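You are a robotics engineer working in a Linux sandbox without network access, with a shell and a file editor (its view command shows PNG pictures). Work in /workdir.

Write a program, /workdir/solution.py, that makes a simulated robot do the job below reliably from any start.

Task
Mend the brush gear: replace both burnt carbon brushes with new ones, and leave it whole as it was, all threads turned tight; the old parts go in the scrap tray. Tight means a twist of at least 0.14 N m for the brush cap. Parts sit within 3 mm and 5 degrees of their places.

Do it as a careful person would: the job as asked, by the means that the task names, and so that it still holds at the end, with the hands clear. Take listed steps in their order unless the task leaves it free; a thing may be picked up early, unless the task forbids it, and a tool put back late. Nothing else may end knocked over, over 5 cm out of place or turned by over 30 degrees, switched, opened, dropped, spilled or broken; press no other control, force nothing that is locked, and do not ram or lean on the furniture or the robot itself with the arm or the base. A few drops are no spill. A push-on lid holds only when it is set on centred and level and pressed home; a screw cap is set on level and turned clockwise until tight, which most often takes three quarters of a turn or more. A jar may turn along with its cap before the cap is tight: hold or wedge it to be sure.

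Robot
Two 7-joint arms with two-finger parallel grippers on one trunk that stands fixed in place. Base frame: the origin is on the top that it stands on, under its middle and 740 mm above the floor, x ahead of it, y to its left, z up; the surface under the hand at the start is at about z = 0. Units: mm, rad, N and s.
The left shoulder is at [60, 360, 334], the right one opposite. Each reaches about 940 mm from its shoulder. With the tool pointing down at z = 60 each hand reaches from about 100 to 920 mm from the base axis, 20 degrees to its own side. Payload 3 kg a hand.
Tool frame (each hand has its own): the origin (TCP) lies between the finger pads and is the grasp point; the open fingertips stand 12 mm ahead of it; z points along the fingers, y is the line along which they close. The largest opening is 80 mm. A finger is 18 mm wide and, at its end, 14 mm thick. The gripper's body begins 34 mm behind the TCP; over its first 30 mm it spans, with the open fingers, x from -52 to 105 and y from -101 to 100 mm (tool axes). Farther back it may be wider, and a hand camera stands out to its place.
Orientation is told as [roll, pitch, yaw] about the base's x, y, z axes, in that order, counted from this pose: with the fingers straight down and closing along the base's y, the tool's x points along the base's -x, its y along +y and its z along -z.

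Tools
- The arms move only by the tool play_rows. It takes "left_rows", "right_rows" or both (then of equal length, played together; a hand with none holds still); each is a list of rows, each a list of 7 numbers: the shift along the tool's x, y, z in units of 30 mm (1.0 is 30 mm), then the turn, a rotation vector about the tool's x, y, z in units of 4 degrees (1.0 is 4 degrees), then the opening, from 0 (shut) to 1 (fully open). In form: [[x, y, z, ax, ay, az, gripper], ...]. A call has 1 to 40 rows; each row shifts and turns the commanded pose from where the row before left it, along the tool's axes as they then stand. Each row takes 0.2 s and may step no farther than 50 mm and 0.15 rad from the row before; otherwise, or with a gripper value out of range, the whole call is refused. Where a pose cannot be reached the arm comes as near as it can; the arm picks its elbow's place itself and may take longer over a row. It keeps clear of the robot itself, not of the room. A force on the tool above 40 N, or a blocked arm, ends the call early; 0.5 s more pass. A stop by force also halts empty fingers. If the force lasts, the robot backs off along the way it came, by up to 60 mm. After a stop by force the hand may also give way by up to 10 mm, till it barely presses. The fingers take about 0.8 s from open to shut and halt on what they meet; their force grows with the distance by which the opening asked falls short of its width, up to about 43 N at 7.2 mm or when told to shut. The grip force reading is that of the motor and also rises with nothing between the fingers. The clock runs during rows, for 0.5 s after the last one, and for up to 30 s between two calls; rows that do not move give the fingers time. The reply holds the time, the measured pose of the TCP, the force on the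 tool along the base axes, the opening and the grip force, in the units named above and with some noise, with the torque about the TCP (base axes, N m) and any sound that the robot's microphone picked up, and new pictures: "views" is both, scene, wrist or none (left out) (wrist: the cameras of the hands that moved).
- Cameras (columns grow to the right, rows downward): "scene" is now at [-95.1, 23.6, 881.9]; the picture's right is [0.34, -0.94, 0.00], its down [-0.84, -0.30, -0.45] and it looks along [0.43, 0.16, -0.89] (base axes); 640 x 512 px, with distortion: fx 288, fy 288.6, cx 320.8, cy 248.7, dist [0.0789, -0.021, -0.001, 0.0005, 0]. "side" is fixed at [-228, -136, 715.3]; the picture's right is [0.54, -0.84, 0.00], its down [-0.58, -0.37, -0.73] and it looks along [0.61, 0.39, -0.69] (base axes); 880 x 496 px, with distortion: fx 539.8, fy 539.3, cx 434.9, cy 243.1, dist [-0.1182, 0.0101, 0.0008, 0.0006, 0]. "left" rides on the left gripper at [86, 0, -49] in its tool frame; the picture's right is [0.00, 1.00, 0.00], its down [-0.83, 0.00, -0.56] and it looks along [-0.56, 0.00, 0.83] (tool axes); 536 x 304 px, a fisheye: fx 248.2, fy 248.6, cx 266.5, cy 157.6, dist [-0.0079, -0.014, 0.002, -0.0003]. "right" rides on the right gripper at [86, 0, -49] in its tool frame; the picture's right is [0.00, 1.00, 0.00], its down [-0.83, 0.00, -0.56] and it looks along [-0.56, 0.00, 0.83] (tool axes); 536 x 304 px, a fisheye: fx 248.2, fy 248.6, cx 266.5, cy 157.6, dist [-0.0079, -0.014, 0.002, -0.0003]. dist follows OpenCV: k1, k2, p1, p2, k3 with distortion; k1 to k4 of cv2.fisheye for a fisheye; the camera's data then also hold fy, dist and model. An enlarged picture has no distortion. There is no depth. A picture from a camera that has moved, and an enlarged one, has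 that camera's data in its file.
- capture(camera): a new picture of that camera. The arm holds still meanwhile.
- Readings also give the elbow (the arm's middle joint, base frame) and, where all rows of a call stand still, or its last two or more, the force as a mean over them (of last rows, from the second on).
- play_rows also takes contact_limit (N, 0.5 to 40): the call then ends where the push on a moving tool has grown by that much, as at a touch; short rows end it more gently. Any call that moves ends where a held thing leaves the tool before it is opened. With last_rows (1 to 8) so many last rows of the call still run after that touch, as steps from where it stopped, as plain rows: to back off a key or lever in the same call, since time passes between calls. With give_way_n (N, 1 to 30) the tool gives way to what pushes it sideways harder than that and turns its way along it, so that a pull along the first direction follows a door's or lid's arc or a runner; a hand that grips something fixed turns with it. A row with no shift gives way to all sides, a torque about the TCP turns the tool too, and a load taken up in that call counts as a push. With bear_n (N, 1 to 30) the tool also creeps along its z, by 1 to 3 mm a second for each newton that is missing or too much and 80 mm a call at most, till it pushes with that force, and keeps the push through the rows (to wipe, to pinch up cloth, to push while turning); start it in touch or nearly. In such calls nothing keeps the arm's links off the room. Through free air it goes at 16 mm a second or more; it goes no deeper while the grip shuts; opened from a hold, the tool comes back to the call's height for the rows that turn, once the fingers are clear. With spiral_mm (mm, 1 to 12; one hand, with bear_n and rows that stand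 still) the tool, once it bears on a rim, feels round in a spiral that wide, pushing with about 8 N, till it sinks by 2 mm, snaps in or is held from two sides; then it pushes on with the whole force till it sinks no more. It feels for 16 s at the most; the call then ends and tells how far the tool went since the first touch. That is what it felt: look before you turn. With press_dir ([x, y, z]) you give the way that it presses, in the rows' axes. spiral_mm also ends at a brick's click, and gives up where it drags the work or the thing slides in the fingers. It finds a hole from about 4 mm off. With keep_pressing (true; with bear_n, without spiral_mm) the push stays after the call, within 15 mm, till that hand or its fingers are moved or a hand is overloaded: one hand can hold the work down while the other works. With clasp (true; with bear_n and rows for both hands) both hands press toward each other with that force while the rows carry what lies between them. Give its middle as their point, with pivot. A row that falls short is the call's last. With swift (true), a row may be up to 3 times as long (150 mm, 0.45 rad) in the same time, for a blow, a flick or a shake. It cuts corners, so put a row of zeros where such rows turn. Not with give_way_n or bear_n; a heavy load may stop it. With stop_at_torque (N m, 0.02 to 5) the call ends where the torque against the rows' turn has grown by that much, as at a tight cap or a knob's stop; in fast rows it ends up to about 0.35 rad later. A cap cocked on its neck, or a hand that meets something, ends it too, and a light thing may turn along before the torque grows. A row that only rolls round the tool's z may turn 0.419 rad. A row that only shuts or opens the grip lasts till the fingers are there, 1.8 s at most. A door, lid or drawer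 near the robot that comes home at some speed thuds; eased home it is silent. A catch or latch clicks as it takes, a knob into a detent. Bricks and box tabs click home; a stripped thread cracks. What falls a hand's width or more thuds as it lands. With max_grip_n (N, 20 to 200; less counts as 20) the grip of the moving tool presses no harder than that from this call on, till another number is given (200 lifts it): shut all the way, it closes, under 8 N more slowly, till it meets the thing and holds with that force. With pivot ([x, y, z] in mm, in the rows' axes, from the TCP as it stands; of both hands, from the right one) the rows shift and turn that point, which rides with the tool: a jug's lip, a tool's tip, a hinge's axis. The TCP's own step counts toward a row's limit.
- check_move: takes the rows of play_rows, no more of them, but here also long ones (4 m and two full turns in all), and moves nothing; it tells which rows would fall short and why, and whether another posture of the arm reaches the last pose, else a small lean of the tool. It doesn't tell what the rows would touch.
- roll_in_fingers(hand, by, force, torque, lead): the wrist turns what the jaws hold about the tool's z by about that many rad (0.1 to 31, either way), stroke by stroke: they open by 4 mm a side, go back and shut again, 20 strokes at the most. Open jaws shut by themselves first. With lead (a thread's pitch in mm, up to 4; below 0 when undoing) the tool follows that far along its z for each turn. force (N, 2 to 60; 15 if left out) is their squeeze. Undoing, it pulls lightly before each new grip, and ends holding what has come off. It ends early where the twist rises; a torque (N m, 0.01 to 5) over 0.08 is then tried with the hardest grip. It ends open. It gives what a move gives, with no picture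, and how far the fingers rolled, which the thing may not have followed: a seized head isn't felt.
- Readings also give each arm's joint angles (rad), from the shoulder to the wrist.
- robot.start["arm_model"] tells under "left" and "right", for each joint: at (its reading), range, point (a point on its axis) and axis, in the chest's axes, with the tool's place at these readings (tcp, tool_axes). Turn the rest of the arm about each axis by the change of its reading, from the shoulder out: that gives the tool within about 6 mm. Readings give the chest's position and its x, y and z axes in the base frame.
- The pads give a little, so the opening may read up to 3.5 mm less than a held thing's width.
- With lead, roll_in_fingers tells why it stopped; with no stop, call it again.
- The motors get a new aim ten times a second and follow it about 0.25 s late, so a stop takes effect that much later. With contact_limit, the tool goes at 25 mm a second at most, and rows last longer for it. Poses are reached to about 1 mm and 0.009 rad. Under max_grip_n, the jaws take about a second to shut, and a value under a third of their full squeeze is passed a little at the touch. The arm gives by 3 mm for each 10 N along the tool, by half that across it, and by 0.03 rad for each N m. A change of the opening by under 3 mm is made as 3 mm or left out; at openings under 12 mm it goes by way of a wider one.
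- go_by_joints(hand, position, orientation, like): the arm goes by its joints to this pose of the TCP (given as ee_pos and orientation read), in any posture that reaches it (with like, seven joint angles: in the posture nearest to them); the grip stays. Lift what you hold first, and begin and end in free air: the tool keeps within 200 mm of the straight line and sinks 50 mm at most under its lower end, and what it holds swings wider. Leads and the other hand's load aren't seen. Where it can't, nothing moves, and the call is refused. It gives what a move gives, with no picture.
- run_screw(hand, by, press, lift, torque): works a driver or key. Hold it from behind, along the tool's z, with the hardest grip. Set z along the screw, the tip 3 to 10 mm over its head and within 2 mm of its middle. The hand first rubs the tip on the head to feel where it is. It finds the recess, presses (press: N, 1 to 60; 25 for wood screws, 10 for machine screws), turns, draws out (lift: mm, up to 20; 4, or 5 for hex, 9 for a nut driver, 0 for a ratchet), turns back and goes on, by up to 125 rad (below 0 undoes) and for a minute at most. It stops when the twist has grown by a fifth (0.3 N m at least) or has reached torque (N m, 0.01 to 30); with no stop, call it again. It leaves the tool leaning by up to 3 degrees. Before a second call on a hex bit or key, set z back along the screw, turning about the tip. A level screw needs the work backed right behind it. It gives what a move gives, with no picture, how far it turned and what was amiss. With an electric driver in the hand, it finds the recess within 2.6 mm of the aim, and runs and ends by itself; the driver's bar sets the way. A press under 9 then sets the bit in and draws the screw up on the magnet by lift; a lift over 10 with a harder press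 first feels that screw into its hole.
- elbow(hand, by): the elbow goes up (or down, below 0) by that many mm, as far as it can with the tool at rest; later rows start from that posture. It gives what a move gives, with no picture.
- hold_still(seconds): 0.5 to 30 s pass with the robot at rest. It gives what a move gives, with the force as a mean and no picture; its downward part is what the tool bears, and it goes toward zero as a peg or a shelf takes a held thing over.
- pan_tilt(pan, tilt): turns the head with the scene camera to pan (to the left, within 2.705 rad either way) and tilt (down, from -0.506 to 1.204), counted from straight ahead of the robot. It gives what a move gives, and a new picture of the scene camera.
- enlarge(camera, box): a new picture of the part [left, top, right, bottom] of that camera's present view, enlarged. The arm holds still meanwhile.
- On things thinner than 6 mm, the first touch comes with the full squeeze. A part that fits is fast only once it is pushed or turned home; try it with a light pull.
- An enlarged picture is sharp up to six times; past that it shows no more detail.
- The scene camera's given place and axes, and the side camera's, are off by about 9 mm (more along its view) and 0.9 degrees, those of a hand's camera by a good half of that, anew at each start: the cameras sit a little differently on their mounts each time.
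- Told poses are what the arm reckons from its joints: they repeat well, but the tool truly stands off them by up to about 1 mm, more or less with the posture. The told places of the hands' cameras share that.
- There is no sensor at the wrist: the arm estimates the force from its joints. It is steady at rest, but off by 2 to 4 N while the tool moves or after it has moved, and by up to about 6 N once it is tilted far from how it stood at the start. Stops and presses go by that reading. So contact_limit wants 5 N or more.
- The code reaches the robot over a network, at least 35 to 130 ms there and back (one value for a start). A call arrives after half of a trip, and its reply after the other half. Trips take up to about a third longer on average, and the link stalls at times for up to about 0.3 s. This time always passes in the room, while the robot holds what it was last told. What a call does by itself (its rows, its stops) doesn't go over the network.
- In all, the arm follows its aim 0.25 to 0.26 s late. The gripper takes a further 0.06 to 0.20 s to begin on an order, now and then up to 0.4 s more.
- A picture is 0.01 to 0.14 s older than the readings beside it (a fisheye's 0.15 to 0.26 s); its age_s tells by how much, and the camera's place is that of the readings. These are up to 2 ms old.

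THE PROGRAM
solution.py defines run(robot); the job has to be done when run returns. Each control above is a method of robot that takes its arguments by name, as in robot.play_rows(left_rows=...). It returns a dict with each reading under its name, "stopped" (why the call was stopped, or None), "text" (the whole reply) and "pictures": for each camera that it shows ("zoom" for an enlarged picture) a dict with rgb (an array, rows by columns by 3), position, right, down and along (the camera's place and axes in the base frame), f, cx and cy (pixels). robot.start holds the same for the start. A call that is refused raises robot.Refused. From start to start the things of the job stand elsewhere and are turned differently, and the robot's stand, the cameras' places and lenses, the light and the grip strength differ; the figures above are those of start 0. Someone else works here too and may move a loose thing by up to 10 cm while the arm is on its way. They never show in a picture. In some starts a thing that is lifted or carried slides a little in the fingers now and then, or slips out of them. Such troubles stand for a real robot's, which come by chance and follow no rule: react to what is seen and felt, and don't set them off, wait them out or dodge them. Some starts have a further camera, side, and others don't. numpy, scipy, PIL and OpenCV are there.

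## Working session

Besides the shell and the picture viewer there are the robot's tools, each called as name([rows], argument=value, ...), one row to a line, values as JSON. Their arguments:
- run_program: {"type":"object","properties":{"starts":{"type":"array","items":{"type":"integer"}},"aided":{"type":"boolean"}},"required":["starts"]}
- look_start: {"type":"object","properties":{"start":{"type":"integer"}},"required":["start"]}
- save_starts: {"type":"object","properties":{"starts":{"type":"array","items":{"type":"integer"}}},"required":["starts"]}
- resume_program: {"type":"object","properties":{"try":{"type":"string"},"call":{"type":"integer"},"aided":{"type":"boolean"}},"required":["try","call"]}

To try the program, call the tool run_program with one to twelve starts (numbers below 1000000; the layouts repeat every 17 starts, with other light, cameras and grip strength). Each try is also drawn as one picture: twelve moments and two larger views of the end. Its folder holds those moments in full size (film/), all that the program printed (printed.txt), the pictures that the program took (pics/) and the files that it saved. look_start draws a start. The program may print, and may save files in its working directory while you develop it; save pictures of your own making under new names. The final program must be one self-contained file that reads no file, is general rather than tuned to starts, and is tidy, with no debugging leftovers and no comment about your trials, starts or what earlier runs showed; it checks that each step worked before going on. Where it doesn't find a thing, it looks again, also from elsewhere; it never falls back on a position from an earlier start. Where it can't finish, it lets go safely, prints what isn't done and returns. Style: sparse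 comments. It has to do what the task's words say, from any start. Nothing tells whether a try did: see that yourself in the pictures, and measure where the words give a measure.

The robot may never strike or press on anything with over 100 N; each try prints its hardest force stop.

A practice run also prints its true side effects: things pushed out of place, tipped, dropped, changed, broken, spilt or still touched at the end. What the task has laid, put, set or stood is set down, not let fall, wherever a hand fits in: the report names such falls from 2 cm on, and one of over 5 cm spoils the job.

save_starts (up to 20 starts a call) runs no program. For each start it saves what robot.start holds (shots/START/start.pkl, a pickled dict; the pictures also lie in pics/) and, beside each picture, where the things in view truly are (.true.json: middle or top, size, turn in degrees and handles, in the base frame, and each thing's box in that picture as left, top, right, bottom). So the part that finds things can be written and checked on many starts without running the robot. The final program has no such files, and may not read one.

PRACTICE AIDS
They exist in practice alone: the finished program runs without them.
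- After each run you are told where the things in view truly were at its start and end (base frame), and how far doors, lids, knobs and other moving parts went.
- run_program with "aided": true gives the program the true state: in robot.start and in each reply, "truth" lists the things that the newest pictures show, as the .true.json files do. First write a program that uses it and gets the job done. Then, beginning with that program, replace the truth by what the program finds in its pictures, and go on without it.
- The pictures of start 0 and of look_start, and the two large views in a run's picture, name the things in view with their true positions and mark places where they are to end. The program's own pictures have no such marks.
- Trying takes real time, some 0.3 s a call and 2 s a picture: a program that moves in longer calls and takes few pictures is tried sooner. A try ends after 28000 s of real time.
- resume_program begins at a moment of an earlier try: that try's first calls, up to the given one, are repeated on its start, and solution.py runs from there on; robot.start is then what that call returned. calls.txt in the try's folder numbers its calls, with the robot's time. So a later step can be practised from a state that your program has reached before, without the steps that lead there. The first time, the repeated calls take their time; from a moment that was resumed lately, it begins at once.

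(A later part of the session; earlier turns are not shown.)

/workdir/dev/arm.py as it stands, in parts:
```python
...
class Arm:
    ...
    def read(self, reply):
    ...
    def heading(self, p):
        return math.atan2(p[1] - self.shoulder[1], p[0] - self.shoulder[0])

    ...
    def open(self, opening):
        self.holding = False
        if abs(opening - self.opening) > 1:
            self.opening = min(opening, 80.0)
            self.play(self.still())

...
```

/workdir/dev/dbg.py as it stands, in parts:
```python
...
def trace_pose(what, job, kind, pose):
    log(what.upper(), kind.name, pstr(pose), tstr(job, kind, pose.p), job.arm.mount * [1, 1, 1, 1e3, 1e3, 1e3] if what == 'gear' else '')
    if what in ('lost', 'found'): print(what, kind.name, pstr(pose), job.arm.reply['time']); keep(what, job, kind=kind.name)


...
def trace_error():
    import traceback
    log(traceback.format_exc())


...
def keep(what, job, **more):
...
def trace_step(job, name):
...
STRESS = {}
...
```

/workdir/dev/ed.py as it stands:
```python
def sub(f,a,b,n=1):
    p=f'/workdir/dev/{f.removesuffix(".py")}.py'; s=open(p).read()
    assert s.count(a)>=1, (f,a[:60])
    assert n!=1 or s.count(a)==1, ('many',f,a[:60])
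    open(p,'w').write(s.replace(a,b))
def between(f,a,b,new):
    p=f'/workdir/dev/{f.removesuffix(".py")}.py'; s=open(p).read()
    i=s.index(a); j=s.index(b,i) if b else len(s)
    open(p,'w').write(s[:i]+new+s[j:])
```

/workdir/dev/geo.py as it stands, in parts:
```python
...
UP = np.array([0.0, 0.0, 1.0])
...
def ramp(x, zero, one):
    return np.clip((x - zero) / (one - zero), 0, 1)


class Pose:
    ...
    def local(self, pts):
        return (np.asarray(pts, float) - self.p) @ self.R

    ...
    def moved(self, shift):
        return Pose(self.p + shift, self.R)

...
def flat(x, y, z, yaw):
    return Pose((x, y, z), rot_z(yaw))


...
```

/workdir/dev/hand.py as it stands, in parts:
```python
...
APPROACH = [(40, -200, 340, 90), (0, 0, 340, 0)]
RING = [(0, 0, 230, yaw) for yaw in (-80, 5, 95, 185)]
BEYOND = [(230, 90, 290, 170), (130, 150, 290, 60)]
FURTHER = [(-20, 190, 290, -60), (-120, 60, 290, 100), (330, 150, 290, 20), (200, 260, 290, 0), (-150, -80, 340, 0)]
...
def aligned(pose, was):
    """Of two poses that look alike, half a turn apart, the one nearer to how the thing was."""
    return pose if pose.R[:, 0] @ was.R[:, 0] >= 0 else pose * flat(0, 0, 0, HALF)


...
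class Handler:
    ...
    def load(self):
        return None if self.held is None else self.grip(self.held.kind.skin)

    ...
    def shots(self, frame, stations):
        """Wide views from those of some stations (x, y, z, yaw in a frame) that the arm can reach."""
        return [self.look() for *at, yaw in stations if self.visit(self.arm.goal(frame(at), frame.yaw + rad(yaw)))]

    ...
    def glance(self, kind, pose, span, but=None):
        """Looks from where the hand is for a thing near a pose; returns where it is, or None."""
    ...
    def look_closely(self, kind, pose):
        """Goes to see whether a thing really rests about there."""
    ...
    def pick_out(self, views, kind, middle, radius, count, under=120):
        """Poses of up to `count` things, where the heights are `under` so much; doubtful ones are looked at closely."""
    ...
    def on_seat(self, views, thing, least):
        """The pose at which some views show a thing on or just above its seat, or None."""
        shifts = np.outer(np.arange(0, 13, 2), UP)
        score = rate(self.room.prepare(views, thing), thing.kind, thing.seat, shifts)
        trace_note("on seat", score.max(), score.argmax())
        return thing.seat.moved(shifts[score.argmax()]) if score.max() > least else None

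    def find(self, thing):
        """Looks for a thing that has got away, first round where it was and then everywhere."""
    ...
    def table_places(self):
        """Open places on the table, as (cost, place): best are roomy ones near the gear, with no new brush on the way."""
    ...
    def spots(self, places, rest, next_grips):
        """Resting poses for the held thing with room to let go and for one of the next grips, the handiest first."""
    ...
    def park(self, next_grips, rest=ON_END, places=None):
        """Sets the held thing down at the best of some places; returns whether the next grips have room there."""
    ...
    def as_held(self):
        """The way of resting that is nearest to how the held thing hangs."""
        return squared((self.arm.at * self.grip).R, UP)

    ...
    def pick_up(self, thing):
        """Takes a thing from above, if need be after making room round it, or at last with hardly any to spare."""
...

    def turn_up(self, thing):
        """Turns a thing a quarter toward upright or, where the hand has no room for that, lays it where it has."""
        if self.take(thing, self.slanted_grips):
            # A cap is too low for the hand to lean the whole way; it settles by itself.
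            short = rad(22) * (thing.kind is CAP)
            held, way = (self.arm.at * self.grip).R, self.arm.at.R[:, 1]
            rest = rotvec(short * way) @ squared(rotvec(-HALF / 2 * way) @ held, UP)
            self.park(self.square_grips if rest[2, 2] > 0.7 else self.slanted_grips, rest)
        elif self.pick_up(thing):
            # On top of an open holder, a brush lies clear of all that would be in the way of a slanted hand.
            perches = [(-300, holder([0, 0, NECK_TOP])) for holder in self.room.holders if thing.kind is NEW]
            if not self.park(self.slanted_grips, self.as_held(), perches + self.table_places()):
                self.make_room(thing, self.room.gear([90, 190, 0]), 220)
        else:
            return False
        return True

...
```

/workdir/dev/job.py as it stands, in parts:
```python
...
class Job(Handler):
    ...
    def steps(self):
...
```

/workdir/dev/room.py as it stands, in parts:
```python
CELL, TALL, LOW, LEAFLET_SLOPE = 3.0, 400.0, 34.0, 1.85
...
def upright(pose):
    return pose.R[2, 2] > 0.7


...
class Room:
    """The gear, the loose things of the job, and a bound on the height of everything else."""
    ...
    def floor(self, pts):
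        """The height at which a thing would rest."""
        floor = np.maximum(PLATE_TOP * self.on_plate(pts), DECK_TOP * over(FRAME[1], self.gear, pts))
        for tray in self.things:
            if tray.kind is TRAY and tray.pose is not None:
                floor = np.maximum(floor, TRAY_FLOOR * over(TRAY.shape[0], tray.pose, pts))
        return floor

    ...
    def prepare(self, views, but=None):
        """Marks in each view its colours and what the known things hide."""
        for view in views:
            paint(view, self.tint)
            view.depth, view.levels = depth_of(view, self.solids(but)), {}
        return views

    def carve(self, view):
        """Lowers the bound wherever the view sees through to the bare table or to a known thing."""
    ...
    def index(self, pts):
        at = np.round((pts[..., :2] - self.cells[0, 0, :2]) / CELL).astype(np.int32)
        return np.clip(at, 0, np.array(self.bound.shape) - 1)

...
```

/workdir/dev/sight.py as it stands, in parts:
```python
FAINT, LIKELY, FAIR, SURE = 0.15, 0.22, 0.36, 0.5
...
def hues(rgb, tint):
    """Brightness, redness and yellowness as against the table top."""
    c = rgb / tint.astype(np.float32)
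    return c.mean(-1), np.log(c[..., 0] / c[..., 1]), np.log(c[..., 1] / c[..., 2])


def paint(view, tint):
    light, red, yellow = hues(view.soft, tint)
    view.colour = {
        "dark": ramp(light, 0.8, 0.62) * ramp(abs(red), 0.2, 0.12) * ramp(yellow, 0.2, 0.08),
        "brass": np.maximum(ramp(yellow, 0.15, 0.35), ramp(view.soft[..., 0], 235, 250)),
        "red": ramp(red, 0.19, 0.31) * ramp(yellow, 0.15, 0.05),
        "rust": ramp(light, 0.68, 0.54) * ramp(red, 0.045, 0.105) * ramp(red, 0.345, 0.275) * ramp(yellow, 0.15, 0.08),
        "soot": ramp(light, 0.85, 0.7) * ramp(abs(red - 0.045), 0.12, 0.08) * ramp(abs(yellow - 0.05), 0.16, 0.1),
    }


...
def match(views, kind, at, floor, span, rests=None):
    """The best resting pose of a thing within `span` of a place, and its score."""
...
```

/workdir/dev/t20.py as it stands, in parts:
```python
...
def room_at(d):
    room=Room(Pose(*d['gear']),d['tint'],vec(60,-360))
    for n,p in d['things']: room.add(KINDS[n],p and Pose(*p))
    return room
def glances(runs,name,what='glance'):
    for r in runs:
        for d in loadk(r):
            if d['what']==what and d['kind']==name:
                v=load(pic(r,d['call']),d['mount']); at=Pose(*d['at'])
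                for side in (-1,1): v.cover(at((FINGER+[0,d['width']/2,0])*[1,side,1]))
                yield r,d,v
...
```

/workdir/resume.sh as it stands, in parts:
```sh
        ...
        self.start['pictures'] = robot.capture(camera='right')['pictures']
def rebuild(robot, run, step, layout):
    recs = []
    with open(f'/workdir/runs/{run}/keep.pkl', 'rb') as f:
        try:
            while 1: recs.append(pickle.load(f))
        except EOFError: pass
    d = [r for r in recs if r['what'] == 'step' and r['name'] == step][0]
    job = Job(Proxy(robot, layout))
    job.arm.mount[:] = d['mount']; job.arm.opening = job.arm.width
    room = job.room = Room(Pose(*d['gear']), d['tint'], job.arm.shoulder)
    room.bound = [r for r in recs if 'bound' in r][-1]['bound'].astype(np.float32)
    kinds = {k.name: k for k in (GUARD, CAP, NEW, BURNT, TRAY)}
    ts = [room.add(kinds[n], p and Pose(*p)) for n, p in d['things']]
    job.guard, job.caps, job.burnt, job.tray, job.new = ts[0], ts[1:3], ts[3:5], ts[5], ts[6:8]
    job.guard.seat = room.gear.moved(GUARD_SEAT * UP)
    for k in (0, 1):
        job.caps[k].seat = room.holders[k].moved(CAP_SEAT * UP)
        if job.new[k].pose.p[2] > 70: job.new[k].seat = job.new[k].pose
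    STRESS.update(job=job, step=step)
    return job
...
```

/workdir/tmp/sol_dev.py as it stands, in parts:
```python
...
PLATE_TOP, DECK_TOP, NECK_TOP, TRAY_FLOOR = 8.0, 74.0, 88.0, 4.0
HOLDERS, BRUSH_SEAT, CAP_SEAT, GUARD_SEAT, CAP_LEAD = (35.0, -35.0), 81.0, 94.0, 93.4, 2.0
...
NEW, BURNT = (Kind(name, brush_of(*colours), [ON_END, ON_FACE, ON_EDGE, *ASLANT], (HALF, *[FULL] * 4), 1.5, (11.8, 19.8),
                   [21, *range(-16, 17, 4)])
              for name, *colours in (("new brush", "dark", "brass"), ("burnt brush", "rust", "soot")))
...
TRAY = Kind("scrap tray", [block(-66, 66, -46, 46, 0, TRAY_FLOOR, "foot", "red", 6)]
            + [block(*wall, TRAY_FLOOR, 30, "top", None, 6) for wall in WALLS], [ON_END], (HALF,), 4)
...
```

```bash
cd /workdir; for r in 165 169 162; do echo == $r; grep -B4 -A2 "passed its limit" runs/068_start$r/log.txt | sed 's/e\[.*j[-0-9.,]* //; s/(the readings.*//; s/(right hand): the force on the tool//' | cut -c1-200 | head -48; done
```

```text
== 165
SITS 273 brush cap [-0.   0.  -0.1] 0.69 0.51 [265.4  38.1  99.9] 
  t433.6 n1 p[264.8  38.  136.2] y-27.3 p0.0 w57.5 f[0.5 1.5 0.3] tz0.14 
  t435.7 n7 p[265.8  38.4 105.7] y-27.3 p0.0 w57.5 f[ 0.  -0.5  0.9] tz0.16 {'contact_limit': 12}
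  t437.2 n2 p[265.8  38.5 105.8] y-27.3 p0.0 w37.0 f[-0.1 -0.1  1.2] tz0.13 {'max_grip_n': 200}
  t438.4 n12 p[264.5  39.1 105.8] y-16.9 p0.0 w37.3 f[0.5 0.9 0.5] tz0.23  stopped in row 2  passed its limit at 40 N 
  t439.9 n1 p[264.5  39.1 105.8] y-16.9 p0.0 w46.2 f[0.8 1.1 0.1] tz0.24 
  t440.8 n1 p[264.4  39.1 105.7] y-27.3 p-0.0 w46.2 f[ 0.4  0.8 -1.3] tz0.16 
  t442.1 n2 p[264.6  39.2 105.8] y-27.3 p-0.0 w37.0 f[ 0.8  1.2 -0.9] tz0.13 {'max_grip_n': 200}
  t443.7 n12 p[264.8  37.8 106. ] y50.6 p-0.1 w37.5 f[-1.  -0.2 -0.4] tz-0.12  stopped in row 5  passed its limit at 40 N 
  t445.2 n1 p[264.8  37.8 106. ] y50.6 p-0.1 w46.5 f[0.3 0.5 0. ] tz0.0 
  t446.7 n4 p[264.9  37.7 105.7] y-27.3 p-0.0 w46.5 f[ 0.3 -0.2 -0.6] tz0.24 
  t448.2 n2 p[265.2  38.8 106.1] y-27.3 p-0.0 w37.0 f[ 2.1  4.7 -1. ] tz0.17 {'max_grip_n': 200}
  t449.3 n12 p[265.   38.8 106.2] y-8.1 p0.1 w37.3 f[ 0.4 -0.6 -0.4] tz-0.03  stopped in row 3  passed its limit at 40 N 
  t450.4 n1 p[265.   38.8 106.1] y-8.1 p0.1 w46.2 f[ 0.8 -0.9 -0.7] tz-0.02 
  t451.2 n1 p[265.1  38.8 106. ] y-27.3 p0.1 w46.2 f[ 0.7 -0.4  0.3] tz-0.01 
  t452.6 n2 p[265.1  38.9 106. ] y-27.3 p0.1 w37.0 f[ 0.6 -0.4  0.6] tz-0.05 {'max_grip_n': 200}
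  t454.2 n12 p[265.7  39.1 106.6] y43.2 p-0.0 w37.3 f[0.8 0.2 0. ] tz-0.04  stopped in row 5  passed its limit at 40 N 
  t456.1 n6 p[265.5  39.  113.6] y43.2 p-0.0 w37.3 f[ 0.9 -1.4 -0.5] tz0.13 {'contact_limit': 12}
  t459.4 n4 p[265.4  38.7 136.1] y43.2 p-0.0 w37.3 f[ 0.7 -0.3 -1.1] tz0.13 
== 169
SITS 147 brush cap [-0.1 -0.4 -0.1] 0.63 0.52 [315.   89.1  99.9] 
  t224.7 n1 p[315.2  89.7 135.9] y-29.6 p-0.0 w57.1 f[1.3 0.6 1.3] tz0.14 
  t226.5 n6 p[315.2  89.3 106.1] y-29.6 p-0.0 w57.1 f[0.6 1.5 1. ] tz-0.01 {'contact_limit': 12}
  t228.4 n2 p[314.9  88.3 106.1] y-29.6 p-0.0 w37.2 f[0.7 0.8 1.7] tz0.06 {'max_grip_n': 200}
  t230.8 n12 p[314.5  88.8 106.9] y154.2 p0.2 w37.2 f[-0.4  1.3  0.4] tz-0.1  stopped in row 10  passed its limit at 40 N 
  t231.8 n1 p[314.6  88.8 106.9] y154.2 p0.2 w46.2 f[0.8 1.3 0.1] tz-0.01 
  t235.9 n8 p[314.3  88.5 106.5] y-29.6 p-0.2 w46.2 f[0.7 1.  0.8] tz-0.01 
--
  t240.6 n12 p[314.2  89.  108.4] y240.4 p0.2 w37.2 f[ 1.1  0.8 -0.2] tz-0.39 
  t242.1 n1 p[314.2  89.  108.3] y240.4 p0.2 w46.2 f[1.7 1.2 0.5] tz0.13 
  t245.2 n12 p[314.3  88.8 108. ] y-29.6 p-0.2 w46.2 f[ 0.6 -0.6  0.6] tz0.06 
  t246.5 n2 p[314.4  88.8 107.9] y-29.6 p-0.2 w37.0 f[ 1.4 -0.6 -0.2] tz0.01 {'max_grip_n': 200}
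  t248.2 n12 p[313.9  88.4 108.3] y59.9 p-0.1 w37.0 f[ 1.   2.5 -0.2] tz-0.17  stopped in row 6  passed its limit at 40 N 
  t249.2 n1 p[313.9  88.4 108.3] y59.9 p-0.1 w46.2 f[ 1.2  2.6 -0.3] tz-0.09 
  t250.5 n4 p[313.8  88.7 108. ] y-29.6 p-0.2 w46.2 f[ 0.6  0.3 -0.2] tz-0.08 
  t252.2 n2 p[313.9  89.  108. ] y-29.6 p-0.2 w37.0 f[0.9 4.3 0.2] tz-0.11 {'max_grip_n': 200}
  t254.8 n12 p[315.   88.5 109.4] y164.3 p0.3 w37.2 f[1.5 0.9 0.7] tz0.02  stopped in row 11  passed its limit at 40 N 
  t256.6 n6 p[314.8  88.6 116.5] y164.3 p0.3 w37.2 f[ 1.2  0.5 -1.9] tz-0.03 {'contact_limit': 12}
  t259.9 n4 p[314.4  88.5 135.9] y164.3 p0.3 w37.2 f[ 0.8 -0.6 -1.4] tz-0.02 
--
  t554.4 n5 p[273.6  84.3 141.8] y241.7 p0.1 w37.2 f[0.9 1.8 0. ] tz0.08 
  t555.8 n4 p[267.1  40.3 142.4] y242.7 p0.1 w37.2 f[1.5 2.5 0.3] tz0.01 
GRIP 376 brush cap [-0.2 -0.   5.9] -> [-0.1  0.4 -0.1] 0.0 0.38 0.43  [267.3  39.8 136.6] yaw-27.2 z[  0.   0. 100.] 
  t557.4 n3 p[265.   40.2 127.7] y242.7 p0.1 w37.2 f[2.1 1.3 0.9] tz0.11 {'contact_limit': 8}
  t560.3 n12 p[265.9  41.  105.9] y242.9 p0.1 w37.5 f[1.  2.3 0. ] tz0.03 {'contact_limit': 5} stopped in row 12  passed its limit at 40 N 
  t561.3 n2 p[265.9  41.  105.9] y242.9 p0.1 w37.5 f[0.3 2.3 0. ] tz0.03 {'max_grip_n': 28}
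  t565.1 n12 p[262.6  40.4 104.3] y-27.1 p0.1 w37.2 f[-7.5 -3.9  3.3] tz0.09 {'bear_n': 5, 'stop_at_torque': 0.3}
== 162
  t315.9 n12 p[300.1  74.  110. ] y241.1 p0.0 w37.0 f[-1.1  2.5 -1. ] tz-0.47 
  t317.3 n1 p[300.4  73.1 108.9] y241.1 p0.0 w45.9 f[-1.   1.1  0.5] tz0.05 
  t320.3 n12 p[300.2  73.4 109.2] y-28.9 p0.0 w45.9 f[-1.3  2.1 -0.8] tz0.21 
  t321.5 n2 p[301.1  74.4 109.5] y-28.9 p0.0 w37.0 f[0.9 4.6 0.6] tz0.1 {'max_grip_n': 200}
  t322.5 n12 p[302.1  74.2 109.9] y-15.2 p-0.1 w37.4 f[0.6 1.8 1.9] tz0.05  stopped in row 3  passed its limit at 40 N 
  t324.3 n6 p[301.9  74.  116.8] y-15.2 p-0.1 w37.4 f[-2.7  3.1  2.3] tz0.13 {'contact_limit': 12}
  t328.1 n4 p[301.6  73.9 136.4] y-15.2 p-0.1 w37.4 f[-2.1  2.4 -0.2] tz-0.03 
```

```bash
cd /workdir/dev; grep -n "def glance" -A64 hand.py; grep -n "def scrap" -A22 job.py; grep -n "def park(" -A16 hand.py
```

```text
130:    def glance(self, kind, pose, span, but=None):
131-        """Looks from where the hand is for a thing near a pose; returns where it is, or None."""
132-        box = pose(kind.corners)
133-        views = self.room.prepare([self.look(box.mean(0), 1.3 * kind.size + span + 15)], but)
134-        found, score = match(views, kind, pose.p * [1, 1, 0], box[:, 2].min(), span)
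135-        trace_glance(self, kind, pose, found, score)
136-        if score > (SURE if kind is TRAY else FAIR):
137-            return aligned(found, pose)
138-        return pose if but and score > FAINT and np.linalg.norm(found.p - pose.p) < 8 else None
139-
140-    def look_closely(self, kind, pose):
141-        """Goes to see whether a thing really rests about there."""
142-        arm, box = self.arm, pose(kind.corners)
143-        for turn in (0, 80, -80):
144-            yaw = arm.heading(pose.p) + rad(turn)
145-            for back in (40, 110):
146-                at = np.r_[box.mean(0)[:2], box[:, 2].max()] + rot_z(yaw) @ [-back, 0, 70 + kind.size + back / 2]
147-                if self.visit(arm.goal(at, yaw, -rad(back - 40) / 4)):
148-                    found = self.glance(kind, pose, 12)
149-                    if found:
150-                        return found
151-                    break
152-        return None
153-
154-    def pick_out(self, views, kind, middle, radius, count, under=120):
155-        """Poses of up to `count` things, where the heights are `under` so much; doubtful ones are looked at closely."""
156-        poses = []
157-        for pose, score in search(self.room.prepare(views), kind, self.room, middle, radius, count, under):
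158-            if len(poses) < count:
159-                pose = pose if score > SURE else self.look_closely(kind, pose)
160-                if pose is not None and all(np.linalg.norm(pose.p - other.p) > 11 for other in poses):
161-                    poses.append(pose)
162-        return poses
163-
164-    def on_seat(self, views, thing, least):
165-        """The pose at which some views show a thing on or just above its seat, or None."""
166-        shifts = np.outer(np.arange(0, 13, 2), UP)
167-        score = rate(self.room.prepare(views, thing), thing.kind, thing.seat, shifts)
168-        trace_note("on seat", score.max(), score.argmax())
169-        return thing.seat.moved(shifts[score.argmax()]) if score.max() > least else None
170-
171-    def find(self, thing):
172-        """Looks for a thing that has got away, first round where it was and then everywhere."""
173-        arm, gear = self.arm, self.room.gear
174-        # A burnt brush shows faintly in its holder: unless the fingers have just missed it there, they will feel for it.
175-        least = FAINT if thing.kind is BURNT and not (thing.pose and thing.seated) else FAIR
176-        was, thing.pose = thing.pose or arm.at * self.grip, None
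177-        if self.held is thing:
178-            self.held = None
179-        if self.held is None:
180-            arm.open(80)
181-        trace_pose("lost", self, thing.kind, was)
182-        around = [(-50, 0, 250, 0), (-30, -40, 250, 100), (-30, 40, 250, -80)]
183-        rounds = [(flat(*was.p[:2], 0, arm.heading(was.p)), around, was.p, 200),
184-                  (gear, RING[::3] + BEYOND + APPROACH[::-1], gear([60, 60, 0]), 420), (gear, FURTHER, gear([60, 60, 0]), 480)]
185-        views = []
186-        for frame, stations, middle, radius in rounds:
187-            views += self.shots(frame, stations)
188-            seated = thing.seat and views and self.on_seat(views, thing, least)
189-            for pose in [seated] if seated else self.pick_out(views, thing.kind, middle, radius, 1, LOW + 10):
190-                thing.pose = aligned(pose, was)
191-                trace_pose("found", self, thing.kind, thing.pose)
192-                return self.review(views, thing, was.p)
193-        raise Trouble(f"a {thing.kind.name} cannot be found")
194-
149:    def scrap(self, k):
150-        brush, was_set_down = self.burnt[k], []
151-
152-        def attempt():
153-            if brush.seated:
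154-                self.pull(brush)
155-            elif was_set_down and self.in_tray(brush) or not self.pick_up(brush):
156-                if self.in_tray(brush):
157-                    return
158-                raise Trouble("the hand cannot get at a burnt brush")
159-            self.check_tray()
160-            best = vec((-26, 26)[k], 0, TRAY_FLOOR)
161-            places = grid(-39, 40, -13, 14, 13, TRAY_FLOOR).reshape(-1, 3)
162-            self.park(None, self.as_held(), [(3 * math.dist(at, best), self.tray.pose(at)) for at in places])
163-            was_set_down.append(True)
164-            brush.pose = self.glance(BURNT, brush.pose, 9, brush) or self.miss(brush)
165-
166-        self.insist(brush, attempt)
167-        brush.seat = None
168-
169-    def miss(self, thing):
170-        raise Lost(f"a {thing.kind.name} is not where it was set down")
171-
393:    def park(self, next_grips, rest=ON_END, places=None):
394-        """Sets the held thing down at the best of some places; returns whether the next grips have room there."""
395-        tried = []
396-        for wish in [next_grips] * 3 + [None] * 2:
397-            fresh = ((pose, goal) for pose, goal in self.spots(places or self.table_places(), rest, wish)
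398-                     if all(apart(goal, other) > 20 for other in tried))
399-            for pose, goal in itertools.islice(fresh, 8):
400-                tried.append(goal)
401-                if self.way(shifted(goal, 28 * UP), goal, backed(goal, HOVER)):
402-                    if self.set_down(pose):
403-                        return wish is not None
404-                    break
405-        raise Trouble(f"there is no room to set a {self.held.kind.name} down")
406-
407-    def as_held(self):
408-        """The way of resting that is nearest to how the held thing hangs."""
409-        return squared((self.arm.at * self.grip).R, UP)
```

```bash
cd /workdir/dev; python - <<'X'
from ed import *
sub('hand','''    def glance(self, kind, pose, span, but=None):''','''    def glance(self, kind, pose, span, but=None, least=FAIR):''')
sub('hand','''        if score > (SURE if kind is TRAY else FAIR):
            return''','''        in_tray = kind is BURNT and self.room.floor(pose.p) == TRAY_FLOOR
        if score > (SURE if kind is TRAY else LIKELY if in_tray else least):
            return''')
sub('hand','def look_closely(self, kind, pose):','def look_closely(self, kind, pose, least):')
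sub('hand','found = self.glance(kind, pose, 12)\n','found = self.glance(kind, pose, 12, least=least)\n')
sub('hand','def pick_out(self, views, kind, middle, radius, count, under=120):','def pick_out(self, views, kind, middle, radius, count, under=120, least=FAIR):')
sub('hand','else self.look_closely(kind, pose)','else self.look_closely(kind, pose, least)')
between('hand','''        rounds = [(flat(*was.p[:2]''','''                thing.pose = aligned(pose, was)
                trace_pose("found"''','''        # The last round takes no new pictures but is less particular.
        rounds = [(flat(*was.p[:2], 0, arm.heading(was.p)), around, was.p, 200, LOW + 10, FAIR),
                  (gear, RING[::3] + BEYOND + APPROACH[::-1], gear([60, 60, 0]), 420, LOW + 10, FAIR),
                  (gear, FURTHER, gear([60, 60, 0]), 480, LOW + 10, FAIR), (gear, [], was.p, 260, 120, 0.25)]
        views = []
        for frame, stations, middle, radius, *limits in rounds:
            for view in self.shots(frame, stations):
                views.append(view)
                self.room.carve(view)
            seated = thing.seat and views and self.on_seat(views, thing, least)
            for pose in [seated] if seated else self.pick_out(views, thing.kind, middle, radius, 1, *limits):
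''')
sub('hand','''        for wish in [next_grips] * 3 + [None] * 2:
            fresh = ((pose, goal) for pose, goal in self.spots(places or self.table_places(), rest, wish)''','''        for wish, way_up in [(next_grips, rest)] * 3 + [(None, rest)] * 2 + [(None, (self.arm.at * self.grip).R)] * 2:
            fresh = ((pose, goal) for pose, goal in self.spots(places or self.table_places(), way_up, wish)''')
sub('hand','''    def turn_up(self, thing):''','''    def pick_up_squarely(self, thing):
        for _ in range(2):
            if not self.pick_up(thing):
                return False
            if not self.askew:
                return True
            self.park(self.square_grips, self.as_held())
        return self.pick_up(thing)

    def turn_up(self, thing):''')
sub('job','or not self.pick_up(brush):\n                if self.in_tray','or not self.pick_up_squarely(brush):\n                if self.in_tray')
sub('sight','"rust": ramp(light, 0.68, 0.54)','"rust": ramp(light - red, 0.6, 0.46)') if False else None
X
grep -n '"rust"' sight.py; cat > t81.py <<'X'
# effect of the rust light ramp: true scores and ghosts
from t20 import *
import off
def mk(f):
    def paint2(view,tint):
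        off_paint(view,tint)
        light,red,yellow=hues(view.soft,tint)
        view.colour['rust']=f(light,red)*ramp(red,0.045,0.105)*ramp(red,0.345,0.275)*ramp(yellow,0.15,0.08)
    return paint2
off_paint=paint
G=Room.prepare.__globals__
variants={'old':lambda l,r:ramp(l,0.68,0.54),'new':lambda l,r:ramp(l-0.14*ramp(r,0.1,0.17),0.68,0.54)}
runs=[r for r in sorted(glob.glob('/workdir/runs/0[3-6]*_*')) if os.path.exists(r+'/keep.pkl')]
out=[]
for r in runs:
  try:
    for _,d,v in glances([r],'burnt brush'):
        pose=Pose(*d['pose'])
        if upright(pose) and pose.p[2]<40: continue
        room=room_at(d)
        me=[t for t in room.things if t.kind is BURNT and t.pose and np.linalg.norm(t.pose.p-pose.p)<1]
        s=[]
        for f in variants.values():
            G['paint']=mk(f); room.prepare([v],me[0] if me else None)
            found,score=match([v],BURNT,pose.p*[1,1,0],pose(BURNT.corners)[:,2].min(),12); s.append(score)
        print(r[-12:],d['call'],pose.p.round(),np.round(s,2),flush=True)
  except Exception as e: pass
X
timeout 550 python t81.py 2>&1 | tail -70
```

```text
25:        "rust": ramp(light, 0.68, 0.54) * ramp(red, 0.045, 0.105) * ramp(red, 0.345, 0.275) * ramp(yellow, 0.15, 0.08),
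/041_start15 162 [370. 205.   6.] [0.3  0.53]
/041_start15 165 [370. 205.   6.] [0.35 0.45]
068_start162 264 [450. 210.  10.] [0.47 0.6 ]
068_start162 268 [449. 207.  10.] [0.55 0.63]
068_start162 286 [550. 218.  14.] [0.23 0.47]
068_start162 343 [566. 209.  14.] [0.38 0.5 ]
068_start165 355 [198. 111.   6.] [0.64 0.64]
068_start168 190 [514. 237.  10.] [0.23 0.32]
068_start168 195 [514. 237.  10.] [0.3  0.38]
068_start168 201 [514. 237.  10.] [0.34 0.34]
068_start168 206 [292.  47.  97.] [0.08 0.19]
068_start168 211 [292.  47.  97.] [0.07 0.1 ]
068_start168 217 [292.  47.  97.] [0.12 0.12]
068_start168 254 [514. 237.  10.] [0.3  0.35]
068_start168 259 [514. 237.  10.] [0.32 0.39]
068_start168 265 [514. 237.  10.] [0.3 0.3]
068_start168 307 [514. 238.  10.] [0.24 0.37]
068_start168 312 [514. 238.  10.] [0.33 0.39]
068_start168 318 [514. 238.  10.] [0.28 0.34]
```

```bash
cd /workdir/dev; python - <<'X'
from ed import *
sub('sight','''        "rust": ramp(light, 0.68, 0.54) * ramp(red, 0.045, 0.105) * ramp(red, 0.345, 0.275) * ramp(yellow, 0.15, 0.08),''',
'''        "rust": (ramp(light - 0.14 * ramp(red, 0.1, 0.17), 0.68, 0.54)
                 * ramp(red, 0.045, 0.105) * ramp(red, 0.345, 0.275) * ramp(yellow, 0.15, 0.08)),''')
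X
cd ..; cat > redo.sh <<'X'
# redo.sh RUN [n]: program that takes up a run at its last (nth last) loss; prints the call to resume at
cd /workdir; cat > tmp/redo.py <<Y
def run(robot):
    STRESS['p'] = {}
    recs = records('$1')
    at = [i for i, r in enumerate(recs) if r['what'] == 'lost'][-${2:-1}]
    step = [r for r in recs[:at] if r['what'] == 'step'][-1]
    job = rebuild(robot, '$1', recs[at], int('$1'.split('start')[1]) % 17)
    k = [i for i, (n, p) in enumerate(recs[at]['things']) if p is None and n == recs[at]['kind']][0]
    thing = job.room.things[k]
    thing.pose = Pose(job.arm.at.p, np.eye(3))
    try:
        job.find(thing)
        trace_step(job, step['name'])
        dict(job.steps())[step['name']]()
        print('done', step['name'], job.arm.reply['time'])
    except Exception as e:
        trace_error(); print('failed', e)
Y
bash resume.sh tmp/redo.py
python - <<Y
import pickle
recs=[]
with open('/workdir/runs/$1/keep.pkl','rb') as f:
    try:
        while 1: recs.append(pickle.load(f))
    except EOFError: pass
d=[r for r in recs if r['what']=='lost'][-${2:-1}]; print('call',d['call'],d['kind'])
Y
X
python - <<'X'
s=open('/workdir/resume.sh').read()
a=s.index('def rebuild'); b=s.index('    job = Job(Proxy')
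s=s[:a]+'''def records(run):
    recs = []
    with open(f'/workdir/runs/{run}/keep.pkl', 'rb') as f:
        try:
            while 1: recs.append(pickle.load(f))
        except EOFError: pass
    return recs
def rebuild(robot, run, d, layout):
    recs = records(run)
    step = d
    if isinstance(d, str): d = [r for r in recs if r['what'] == 'step' and r['name'] == step][0]
'''+s[b:]
s=s.replace("[r for r in recs if 'bound' in r][-1]","[r for r in recs if 'bound' in r and r['call'] <= d['call']][-1]")
s=s.replace("if job.new[k].pose.p[2] > 70: job.new[k].seat = job.new[k].pose","if job.new[k].pose and job.new[k].pose.p[2] > 70: job.new[k].seat = job.new[k].pose\n        if not job.burnt[k].pose or job.burnt[k].pose.p[2] > 70: job.burnt[k].seat = room.holders[k].moved(BRUSH_SEAT * UP)")
s=s.replace("job.tray, job.new = ts[0], ts[1:3], ts[3:5], ts[5], ts[6:8]","job.tray, job.new = ts[0], ts[1:3], ts[3:5], ts[5], ts[6:8]\n    first = [r for r in recs if 'bound' in r][0]['things'][6:8]\n    if room.gear.local(first[0][1][0])[1] > room.gear.local(first[1][1][0])[1]: job.new.reverse()")
s=s.replace("STRESS.update(job=job, step=step)","STRESS.update(job=job, step='resumed')")
open('/workdir/resume.sh','w').write(s)
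X
bash redo.sh 068_start163
```

```text
call 287 new brush
```

```bash
cd /workdir; ls; cat redo.sh; cat build.sh; wc -l solution.py final_v1.py dev/*.py
```

```text
__pycache__
build.sh
dev
dev_016
ev.sh
final.py
final_v1.py
mini.sh
mv.sh
pics
pics.py
redo.sh
resume.sh
runs
sh.sh
shots
solution.py
start0
tmp
# redo.sh RUN [n]: program that takes up a run at its last (nth last) loss; prints the call to resume at
cd /workdir; cat > tmp/redo.py <<Y
def run(robot):
    STRESS['p'] = {}
    recs = records('$1')
    at = [i for i, r in enumerate(recs) if r['what'] == 'lost'][-${2:-1}]
    step = [r for r in recs[:at] if r['what'] == 'step'][-1]
    job = rebuild(robot, '$1', recs[at], int('$1'.split('start')[1]) % 17)
    k = [i for i, (n, p) in enumerate(recs[at]['things']) if p is None and n == recs[at]['kind']][0]
    thing = job.room.things[k]
    thing.pose = Pose(job.arm.at.p, np.eye(3))
    try:
        job.find(thing)
        trace_step(job, step['name'])
        dict(job.steps())[step['name']]()
        print('done', step['name'], job.arm.reply['time'])
    except Exception as e:
        trace_error(); print('failed', e)
Y
bash resume.sh tmp/redo.py
python - <<Y
import pickle
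recs=[]
with open('/workdir/runs/$1/keep.pkl','rb') as f:
    try:
        while 1: recs.append(pickle.load(f))
    except EOFError: pass
d=[r for r in recs if r['what']=='lost'][-${2:-1}]; print('call',d['call'],d['kind'])
Y
cd /workdir; cat dev/{geo,fit,shapes,coarse,calib,sight,room,arm,dbg,hand,job,dbg_end}.py > solution.py; python -m pyflakes solution.py 2>/dev/null || python -m py_compile solution.py
python dev/lint.py
  1974 solution.py
  1686 final_v1.py
   214 dev/arm.py
    62 dev/base.py
    26 dev/calib.py
    34 dev/coarse.py
   184 dev/dbg.py
    11 dev/dbg_end.py
    28 dev/e1.py
    30 dev/e10.py
    49 dev/e11.py
    38 dev/e12.py
    25 dev/e13.py
    25 dev/e2.py
    20 dev/e20.py
    86 dev/e21.py
    27 dev/e22.py
    29 dev/e23.py
    57 dev/e24.py
    58 dev/e25.py
    22 dev/e26.py
     8 dev/e27.py
    14 dev/e28.py
    20 dev/e29.py
    32 dev/e3.py
    18 dev/e30.py
     9 dev/e31.py
    18 dev/e4.py
    26 dev/e5.py
    29 dev/e6.py
    29 dev/e7.py
    17 dev/e8.py
    30 dev/e9.py
     9 dev/ed.py
    30 dev/exp_elbow.py
    24 dev/exp_slant.py
   151 dev/fit.py
   133 dev/geo.py
   125 dev/geo_old.py
   504 dev/hand.py
   301 dev/job.py
    14 dev/k1.py
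    14 dev/lint.py
    12 dev/mont.py
    48 dev/off.py
   152 dev/room.py
    50 dev/shapes.py
   174 dev/sight.py
    16 dev/sim.py
     7 dev/t1.py
    23 dev/t10.py
     9 dev/t11.py
    18 dev/t12.py
    36 dev/t13.py
    19 dev/t14.py
    16 dev/t15.py
    18 dev/t16.py
    33 dev/t17.py
    21 dev/t18.py
     5 dev/t19.py
     8 dev/t2.py
    28 dev/t20.py
    18 dev/t21.py
     9 dev/t22.py
     5 dev/t23.py
     2 dev/t24.py
    10 dev/t25.py
    14 dev/t26.py
    12 dev/t27.py
    13 dev/t28.py
    58 dev/t3.py
    11 dev/t30.py
    24 dev/t31.py
    18 dev/t32.py
     5 dev/t33.py
    13 dev/t34.py
    37 dev/t35.py
    19 dev/t36.py
    15 dev/t37.py
    20 dev/t38.py
    31 dev/t4.py
     7 dev/t40.py
    21 dev/t41.py
    11 dev/t42.py
     6 dev/t43.py
    10 dev/t44.py
    10 dev/t45.py
     7 dev/t46.py
    10 dev/t47.py
    25 dev/t48.py
    28 dev/t49.py
     9 dev/t5.py
    20 dev/t6.py
    15 dev/t60.py
    30 dev/t61.py
    30 dev/t62.py
    18 dev/t63.py
     9 dev/t64.py
    14 dev/t65.py
    20 dev/t66.py
    27 dev/t67.py
    31 dev/t68.py
     5 dev/t69.py
    11 dev/t7.py
    13 dev/t70.py
    19 dev/t71.py
    21 dev/t72.py
    15 dev/t73.py
    18 dev/t8.py
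    15 dev/t80.py
    27 dev/t81.py
    14 dev/t9.py
     6 dev/v1.py
     9 dev/v2.py
    16 dev/v3.py
    15 dev/v4.py
    19 dev/v5.py
    14 dev/v6.py
  7862 total
```

```bash
cd /workdir; cat dev/job.py
```

```text
STROKE, TIGHT, GENTLE_GRIP = rad(270), 0.3, 28


class Job(Handler):
    def __init__(self, robot):
        super().__init__(robot)
        self.guard = self.tray = None
        self.caps, self.burnt, self.new = [], [], []

    def steps(self):
        yield "finding the parts", self.survey
        yield "laying out the new brushes", self.lay_out
        yield "taking off the guard", lambda: self.take_off(self.guard)
        for verb, step in (("unscrewing cap", lambda k: self.take_off(self.caps[k])), ("scrapping burnt brush", self.scrap),
                           ("fitting new brush", self.fit_brush), ("screwing on cap", self.screw_on)):
            for k in (0, 1):
                yield f"{verb} {k + 1}", functools.partial(step, k)
        yield "putting the guard back", self.put_on_guard
        yield "taking the hand away", lambda: self.travel(self.arm.goal(self.room.gear([0, 0, 260]), self.arm.here[3]))

    def park_left_arm(self):
        left = Arm(self.robot, "left")
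        left.reach(*[np.r_[left.shoulder + 480 * vec(math.cos(a), math.sin(a)), 480, a, 0] for a in np.radians([30, 70, 110])],
                   within=40)
        a = rad(152)
        with contextlib.suppress(self.robot.Refused):
            self.robot.go_by_joints(hand="left", position=[*(left.shoulder + 520 * vec(math.cos(a), math.sin(a))), 480],
                                    orientation=[0, 0, a], like=[-a, 0.1, 0, 1.5, 0, 1.4, 0])

    def spot(self):
        """Rough pose of the gear, from the head's camera."""
        for pan in (None, 0.0, 0.7, -0.5):
            if pan is not None:
                self.robot.pan_tilt(pan=pan, tilt=1.1)
            gear = spot_gear(View(self.robot.enlarge(camera="scene", box=[120, 60, 520, 420])["pictures"]["zoom"]))
            if gear is not None:
                return gear
        raise Trouble("the brush gear cannot be seen")

    def survey(self):
        arm = self.arm
        self.park_left_arm()
        arm.reach(shifted(arm.here, UP * max(0, 340 - arm.at.p[2])))
        rough = self.spot()
        views = self.shots(rough, APPROACH)
        ring = self.shots(rough, RING)
        views += self.shots(rough, BEYOND)
        gear = calibrate(ring, views, arm.mount, rough)
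        if gear is None:
            raise Trouble("the brush gear cannot be made out")
        views += ring
        room = self.room = Room(gear, table_tint(ring), arm.shoulder)
        self.guard = room.add(GUARD, *[gear.moved(GUARD_SEAT * UP)] * 2)
        self.caps, self.burnt = ([room.add(kind, seat, seat) for seat in (holder.moved(z * UP) for holder in room.holders)]
                                 for kind, z in ((CAP, CAP_SEAT), (BURNT, BRUSH_SEAT)))
        trace_pose("gear", self, GUARD, gear)
        for view in views:
            room.carve(view)
        for stations in ([], FURTHER):
            more = self.shots(gear, stations)
            views += more
            for view in more:
                room.carve(view)
            if self.tray is None:
                for pose in self.pick_out(views, TRAY, gear([120, 60, 0]), 400, 1):
                    self.tray = room.add(TRAY, pose)
                    room.bound[over(TRAY.shape[0], pose, room.cells, 7)] = 0
                    room.trim_leaflet()
            self.new += [room.add(NEW, pose) for pose in self.pick_out(views, NEW, gear([80, 80, 0]), 420, 2 - len(self.new))]
            if self.tray and len(self.new) == 2:
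                break
        else:
            raise Trouble("the scrap tray and two new brushes cannot all be found")
        for view in views:
            room.carve(view)
        # A brush behind the gear is fitted first, while the hand has most room there.
        self.new.sort(key=lambda brush: gear.local(brush.pose.p)[1])
        for thing in [self.tray] + self.new:
            trace_pose("seen", self, thing.kind, thing.pose)

    def lay_out(self):
        """Moves the new brushes that lie to roomy places, while the table and the tray are still empty."""
        def move(brush):
            if not upright(brush.pose) and self.pick_up(brush):
                self.park(self.square_grips, self.as_held())

        for brush in self.new:
            self.insist(brush, functools.partial(move, brush))

    def seat_seen(self, thing, freedom):
        """The pose of a thing on its seat as a look shows it, or None."""
        box = thing.pose(thing.kind.corners)
        views = self.room.prepare([self.look(box.mean(0), thing.kind.size + 20)], thing)
        pose, share = max((fit(views, thing.kind.shape, thing.pose.moved(z * UP), freedom, 3) for z in (0, 4, 8)),
                          key=lambda found: found[1])
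        trace_sits(self, thing, pose, share, rate(views, thing.kind, pose)[0])
        return pose if share > 0.4 else None

    def sits(self, thing, felt):
        """Whether a thing is down on its seat: as a look shows it, or failing that as it was felt."""
        pose = self.seat_seen(thing, SEATED)
        return felt if pose is None else pose.p[2] < thing.seat.p[2] + 2.5

    def pull(self, thing):
        """Grips a thing on its seat and, if it is a cap, unscrews it."""
        arm, kind = self.arm, thing.kind
        yaw = arm.mid_yaw(thing.pose.p) - STROKE / 2 if kind is CAP else self.room.gear.yaw + HALF / 2 * (kind is not GUARD)
        arm.opening = kind.widths[kind is GUARD] + 20
        self.travel(backed(arm.goal(thing.pose([0, 0, kind.hold]), yaw), HOVER))
        seen = self.seat_seen(thing, vec(2, 2, 0.3, 0, 0, 0))
        if seen is not None and np.linalg.norm(seen.p - thing.pose.p) < 4:
            thing.pose = thing.pose.moved((seen.p - thing.pose.p) * [1, 1, 0])
            thing.seat = thing.seat.moved((seen.p - thing.seat.p) * [1, 1, 0])
        self.seize(thing, arm.goal(thing.pose([0, 0, kind.hold]), yaw))
        if kind is CAP:
            self.unscrew()

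    def unscrew(self):
        arm, start = self.arm, self.arm.here[3]
        for stroke in range(16):
            arm.roll(-STROKE, CAP_LEAD)
            if stroke >= 3:
                at = arm.here
                if not arm.go(shifted(at, 7 * UP), step=1.2, contact_limit=12) and arm.at.p[2] > at[2] + 5:
                    return
                arm.go(at)
            arm.open(46)
            arm.roll(arm.here[3] - start)
            arm.shut(*CAP.widths)
        self.let_go(arm.width)
        raise Trouble("a cap does not come off")

    def take_off(self, thing):
        def attempt():
            if thing.seated:
                self.pull(thing)
            elif self.room.on_plate(thing.pose(thing.kind.corners), 5).any():
                self.fetch(thing, rad(35))
            if self.held:
                self.park(self.square_grips)

        self.insist(thing, attempt)

    def in_tray(self, thing):
        return over(TRAY.shape[0], self.tray.pose, thing.pose(thing.kind.corners), 4).all()

    def scrap(self, k):
        brush, was_set_down = self.burnt[k], []

        def attempt():
            if brush.seated:
                self.pull(brush)
            elif was_set_down and self.in_tray(brush) or not self.pick_up_squarely(brush):
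                if self.in_tray(brush):
                    return
                raise Trouble("the hand cannot get at a burnt brush")
            self.check_tray()
            best = vec((-26, 26)[k], 0, TRAY_FLOOR)
            places = grid(-39, 40, -13, 14, 13, TRAY_FLOOR).reshape(-1, 3)
            self.park(None, self.as_held(), [(3 * math.dist(at, best), self.tray.pose(at)) for at in places])
            was_set_down.append(True)
            brush.pose = self.glance(BURNT, brush.pose, 9, brush) or self.miss(brush)

        self.insist(brush, attempt)
        brush.seat = None

    def miss(self, thing):
        raise Lost(f"a {thing.kind.name} is not where it was set down")

    def check_tray(self):
        """Looks at the tray from above; if it has been moved, finds it and what is in it again."""
        tray, was = self.tray, self.tray.pose
        inside = [brush for brush in self.burnt if brush.pose and self.in_tray(brush)]
        self.travel(self.arm.goal(was([0, 0, 150]), self.arm.here[3]))
        seen = self.glance(TRAY, was, 16, tray)
        if seen is None:
            self.find(tray)
        else:
            tray.pose = seen
        for brush in inside:
            brush.pose = tray.pose * was.inv() * brush.pose

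    def mount(self, thing, attempt, lean=0.0):
        """Fetches a thing and tries to seat it; after a miss it is set down and taken anew."""
        def persist():
            for _ in range(5):
                if thing.seated:
                    self.pull(thing)
                    self.park(self.square_grips)
                self.fetch(thing, lean)
                if attempt():
                    return
                trace_note("MISS", thing.kind.name)
                if self.held:
                    self.park(self.square_grips)
            raise Trouble(f"a {thing.kind.name} does not go home")

        self.insist(thing, persist)

    def fit_brush(self, k):
        arm, brush, holder = self.arm, self.new[k], self.room.holders[k]
        brush.seat = holder.moved(BRUSH_SEAT * UP)

        def push_in():
            seat = max((brush.seat * flat(0, 0, 0, turn) for turn in (0, HALF)),
                       key=lambda pose: arm.roll_margin(self.goal_for(pose)))
            view = self.hover(seat, 54)
            if view is None:
                return False
            slot, share = fit([view], HOLDER, holder, vec(2, 2, 0, 0, 0, 0), 2)
            trace_holder(self, k, slot, share)
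            goal = self.goal_for(seat.moved((slot.p - holder.p) * (share > 0.5)))
            arm.go(shifted(goal, 43 * UP), step=10)
            arm.go(shifted(goal, 34 * UP), step=5, contact_limit=8)
            arm.go(shifted(goal, -2 * UP), step=2, contact_limit=6)
            if arm.at.p[2] > goal[2] + 3:
                arm.play(arm.still(2), bear_n=10, spiral_mm=3, press_dir=(-UP @ arm.axes).tolist())
            if arm.at.p[2] > goal[2] + 6:
                return False
            felt, brush.pose = arm.at.p[2] < goal[2] + 3, brush.seat
            self.let_go(arm.width)
            return self.sits(brush, felt)

        self.mount(brush, push_in, rad(25))

    def screw_on(self, k):
        arm, cap = self.arm, self.caps[k]
        seat = cap.seat
        start = arm.mid_yaw(seat.p) + STROKE / 2

        def set_on():
            turned = Pose(seat.p, rot_z(start - self.goal_for(seat)[3]) @ seat.R)
            if self.hover(turned, 42) is None:
                return False
            goal = self.goal_for(turned)
            if not arm.go(shifted(goal, 28 * UP), step=5, contact_limit=8):
                arm.go(shifted(goal, 4 * UP), step=2, contact_limit=5)
            if arm.at.p[2] > goal[2] + 13:
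                return False
            cap.pose = seat
            turns = self.tighten(seat, start)
            self.let_go(CAP.widths[0] - 9)
            return turns is not None and self.sits(cap, turns > 2.3)

        self.mount(cap, set_on)

    def tighten(self, seat, start):
        """Turns a cap till the twist stops it twice running; returns how many turns it took, or None."""
        arm, stops, turned = self.arm, 0, 0.0
        for _ in range(14):
            arm.shut(*CAP.widths, GENTLE_GRIP)
            stopped = arm.roll(STROKE, 0, 0.41 if turned < 2 and not stops else 0.2, bear_n=5, stop_at_torque=TIGHT)
            turn = start - arm.here[3]
            turned += turn / FULL
            stops = 0 if "torque" not in str(stopped) else stops + 1 if turn < rad(35) else 1
            arm.open(46)
            if stops > 1:
                trace_note("turned", turned)
                return turned
            arm.roll(-turn)
            arm.go(np.r_[seat([0, 0, CAP.hold + max(0, 8.5 - CAP_LEAD * turned)]), start, 0])
        return None

    def put_on_guard(self):
        arm, guard = self.arm, self.guard

        def press_on():
            if self.hover(guard.seat, 54) is None:
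                return False
            goal = self.goal_for(guard.seat)
            arm.go(shifted(goal, 44 * UP), step=10)
            if arm.go(shifted(goal, 10 * UP), step=5, contact_limit=8):
                return False
            arm.go(shifted(goal, -6 * UP), step=1.5, contact_limit=8)
            for force in (18, 26, 30, 30):
                if "snap" not in arm.reply["text"]:
                    arm.play(arm.still(8), bear_n=force)
            if "snap" not in arm.reply["text"]:
                return False
            guard.pose = guard.seat
            self.let_go(arm.width, 70)
            return self.sits(guard, True)

        self.mount(guard, press_on)


def run(robot):
    job = Job(robot)
    steps = list(job.steps())
    for done, (name, step) in enumerate(steps):
        trace_step(job, name)
        try:
            step()
        except Exception as why:
            trace_error()
            job.give_up()
            print(f"Stopped: {why}. Not done: {', '.join(name for name, _ in steps[done:])}.")
            return
    trace_step(job, "end")
```

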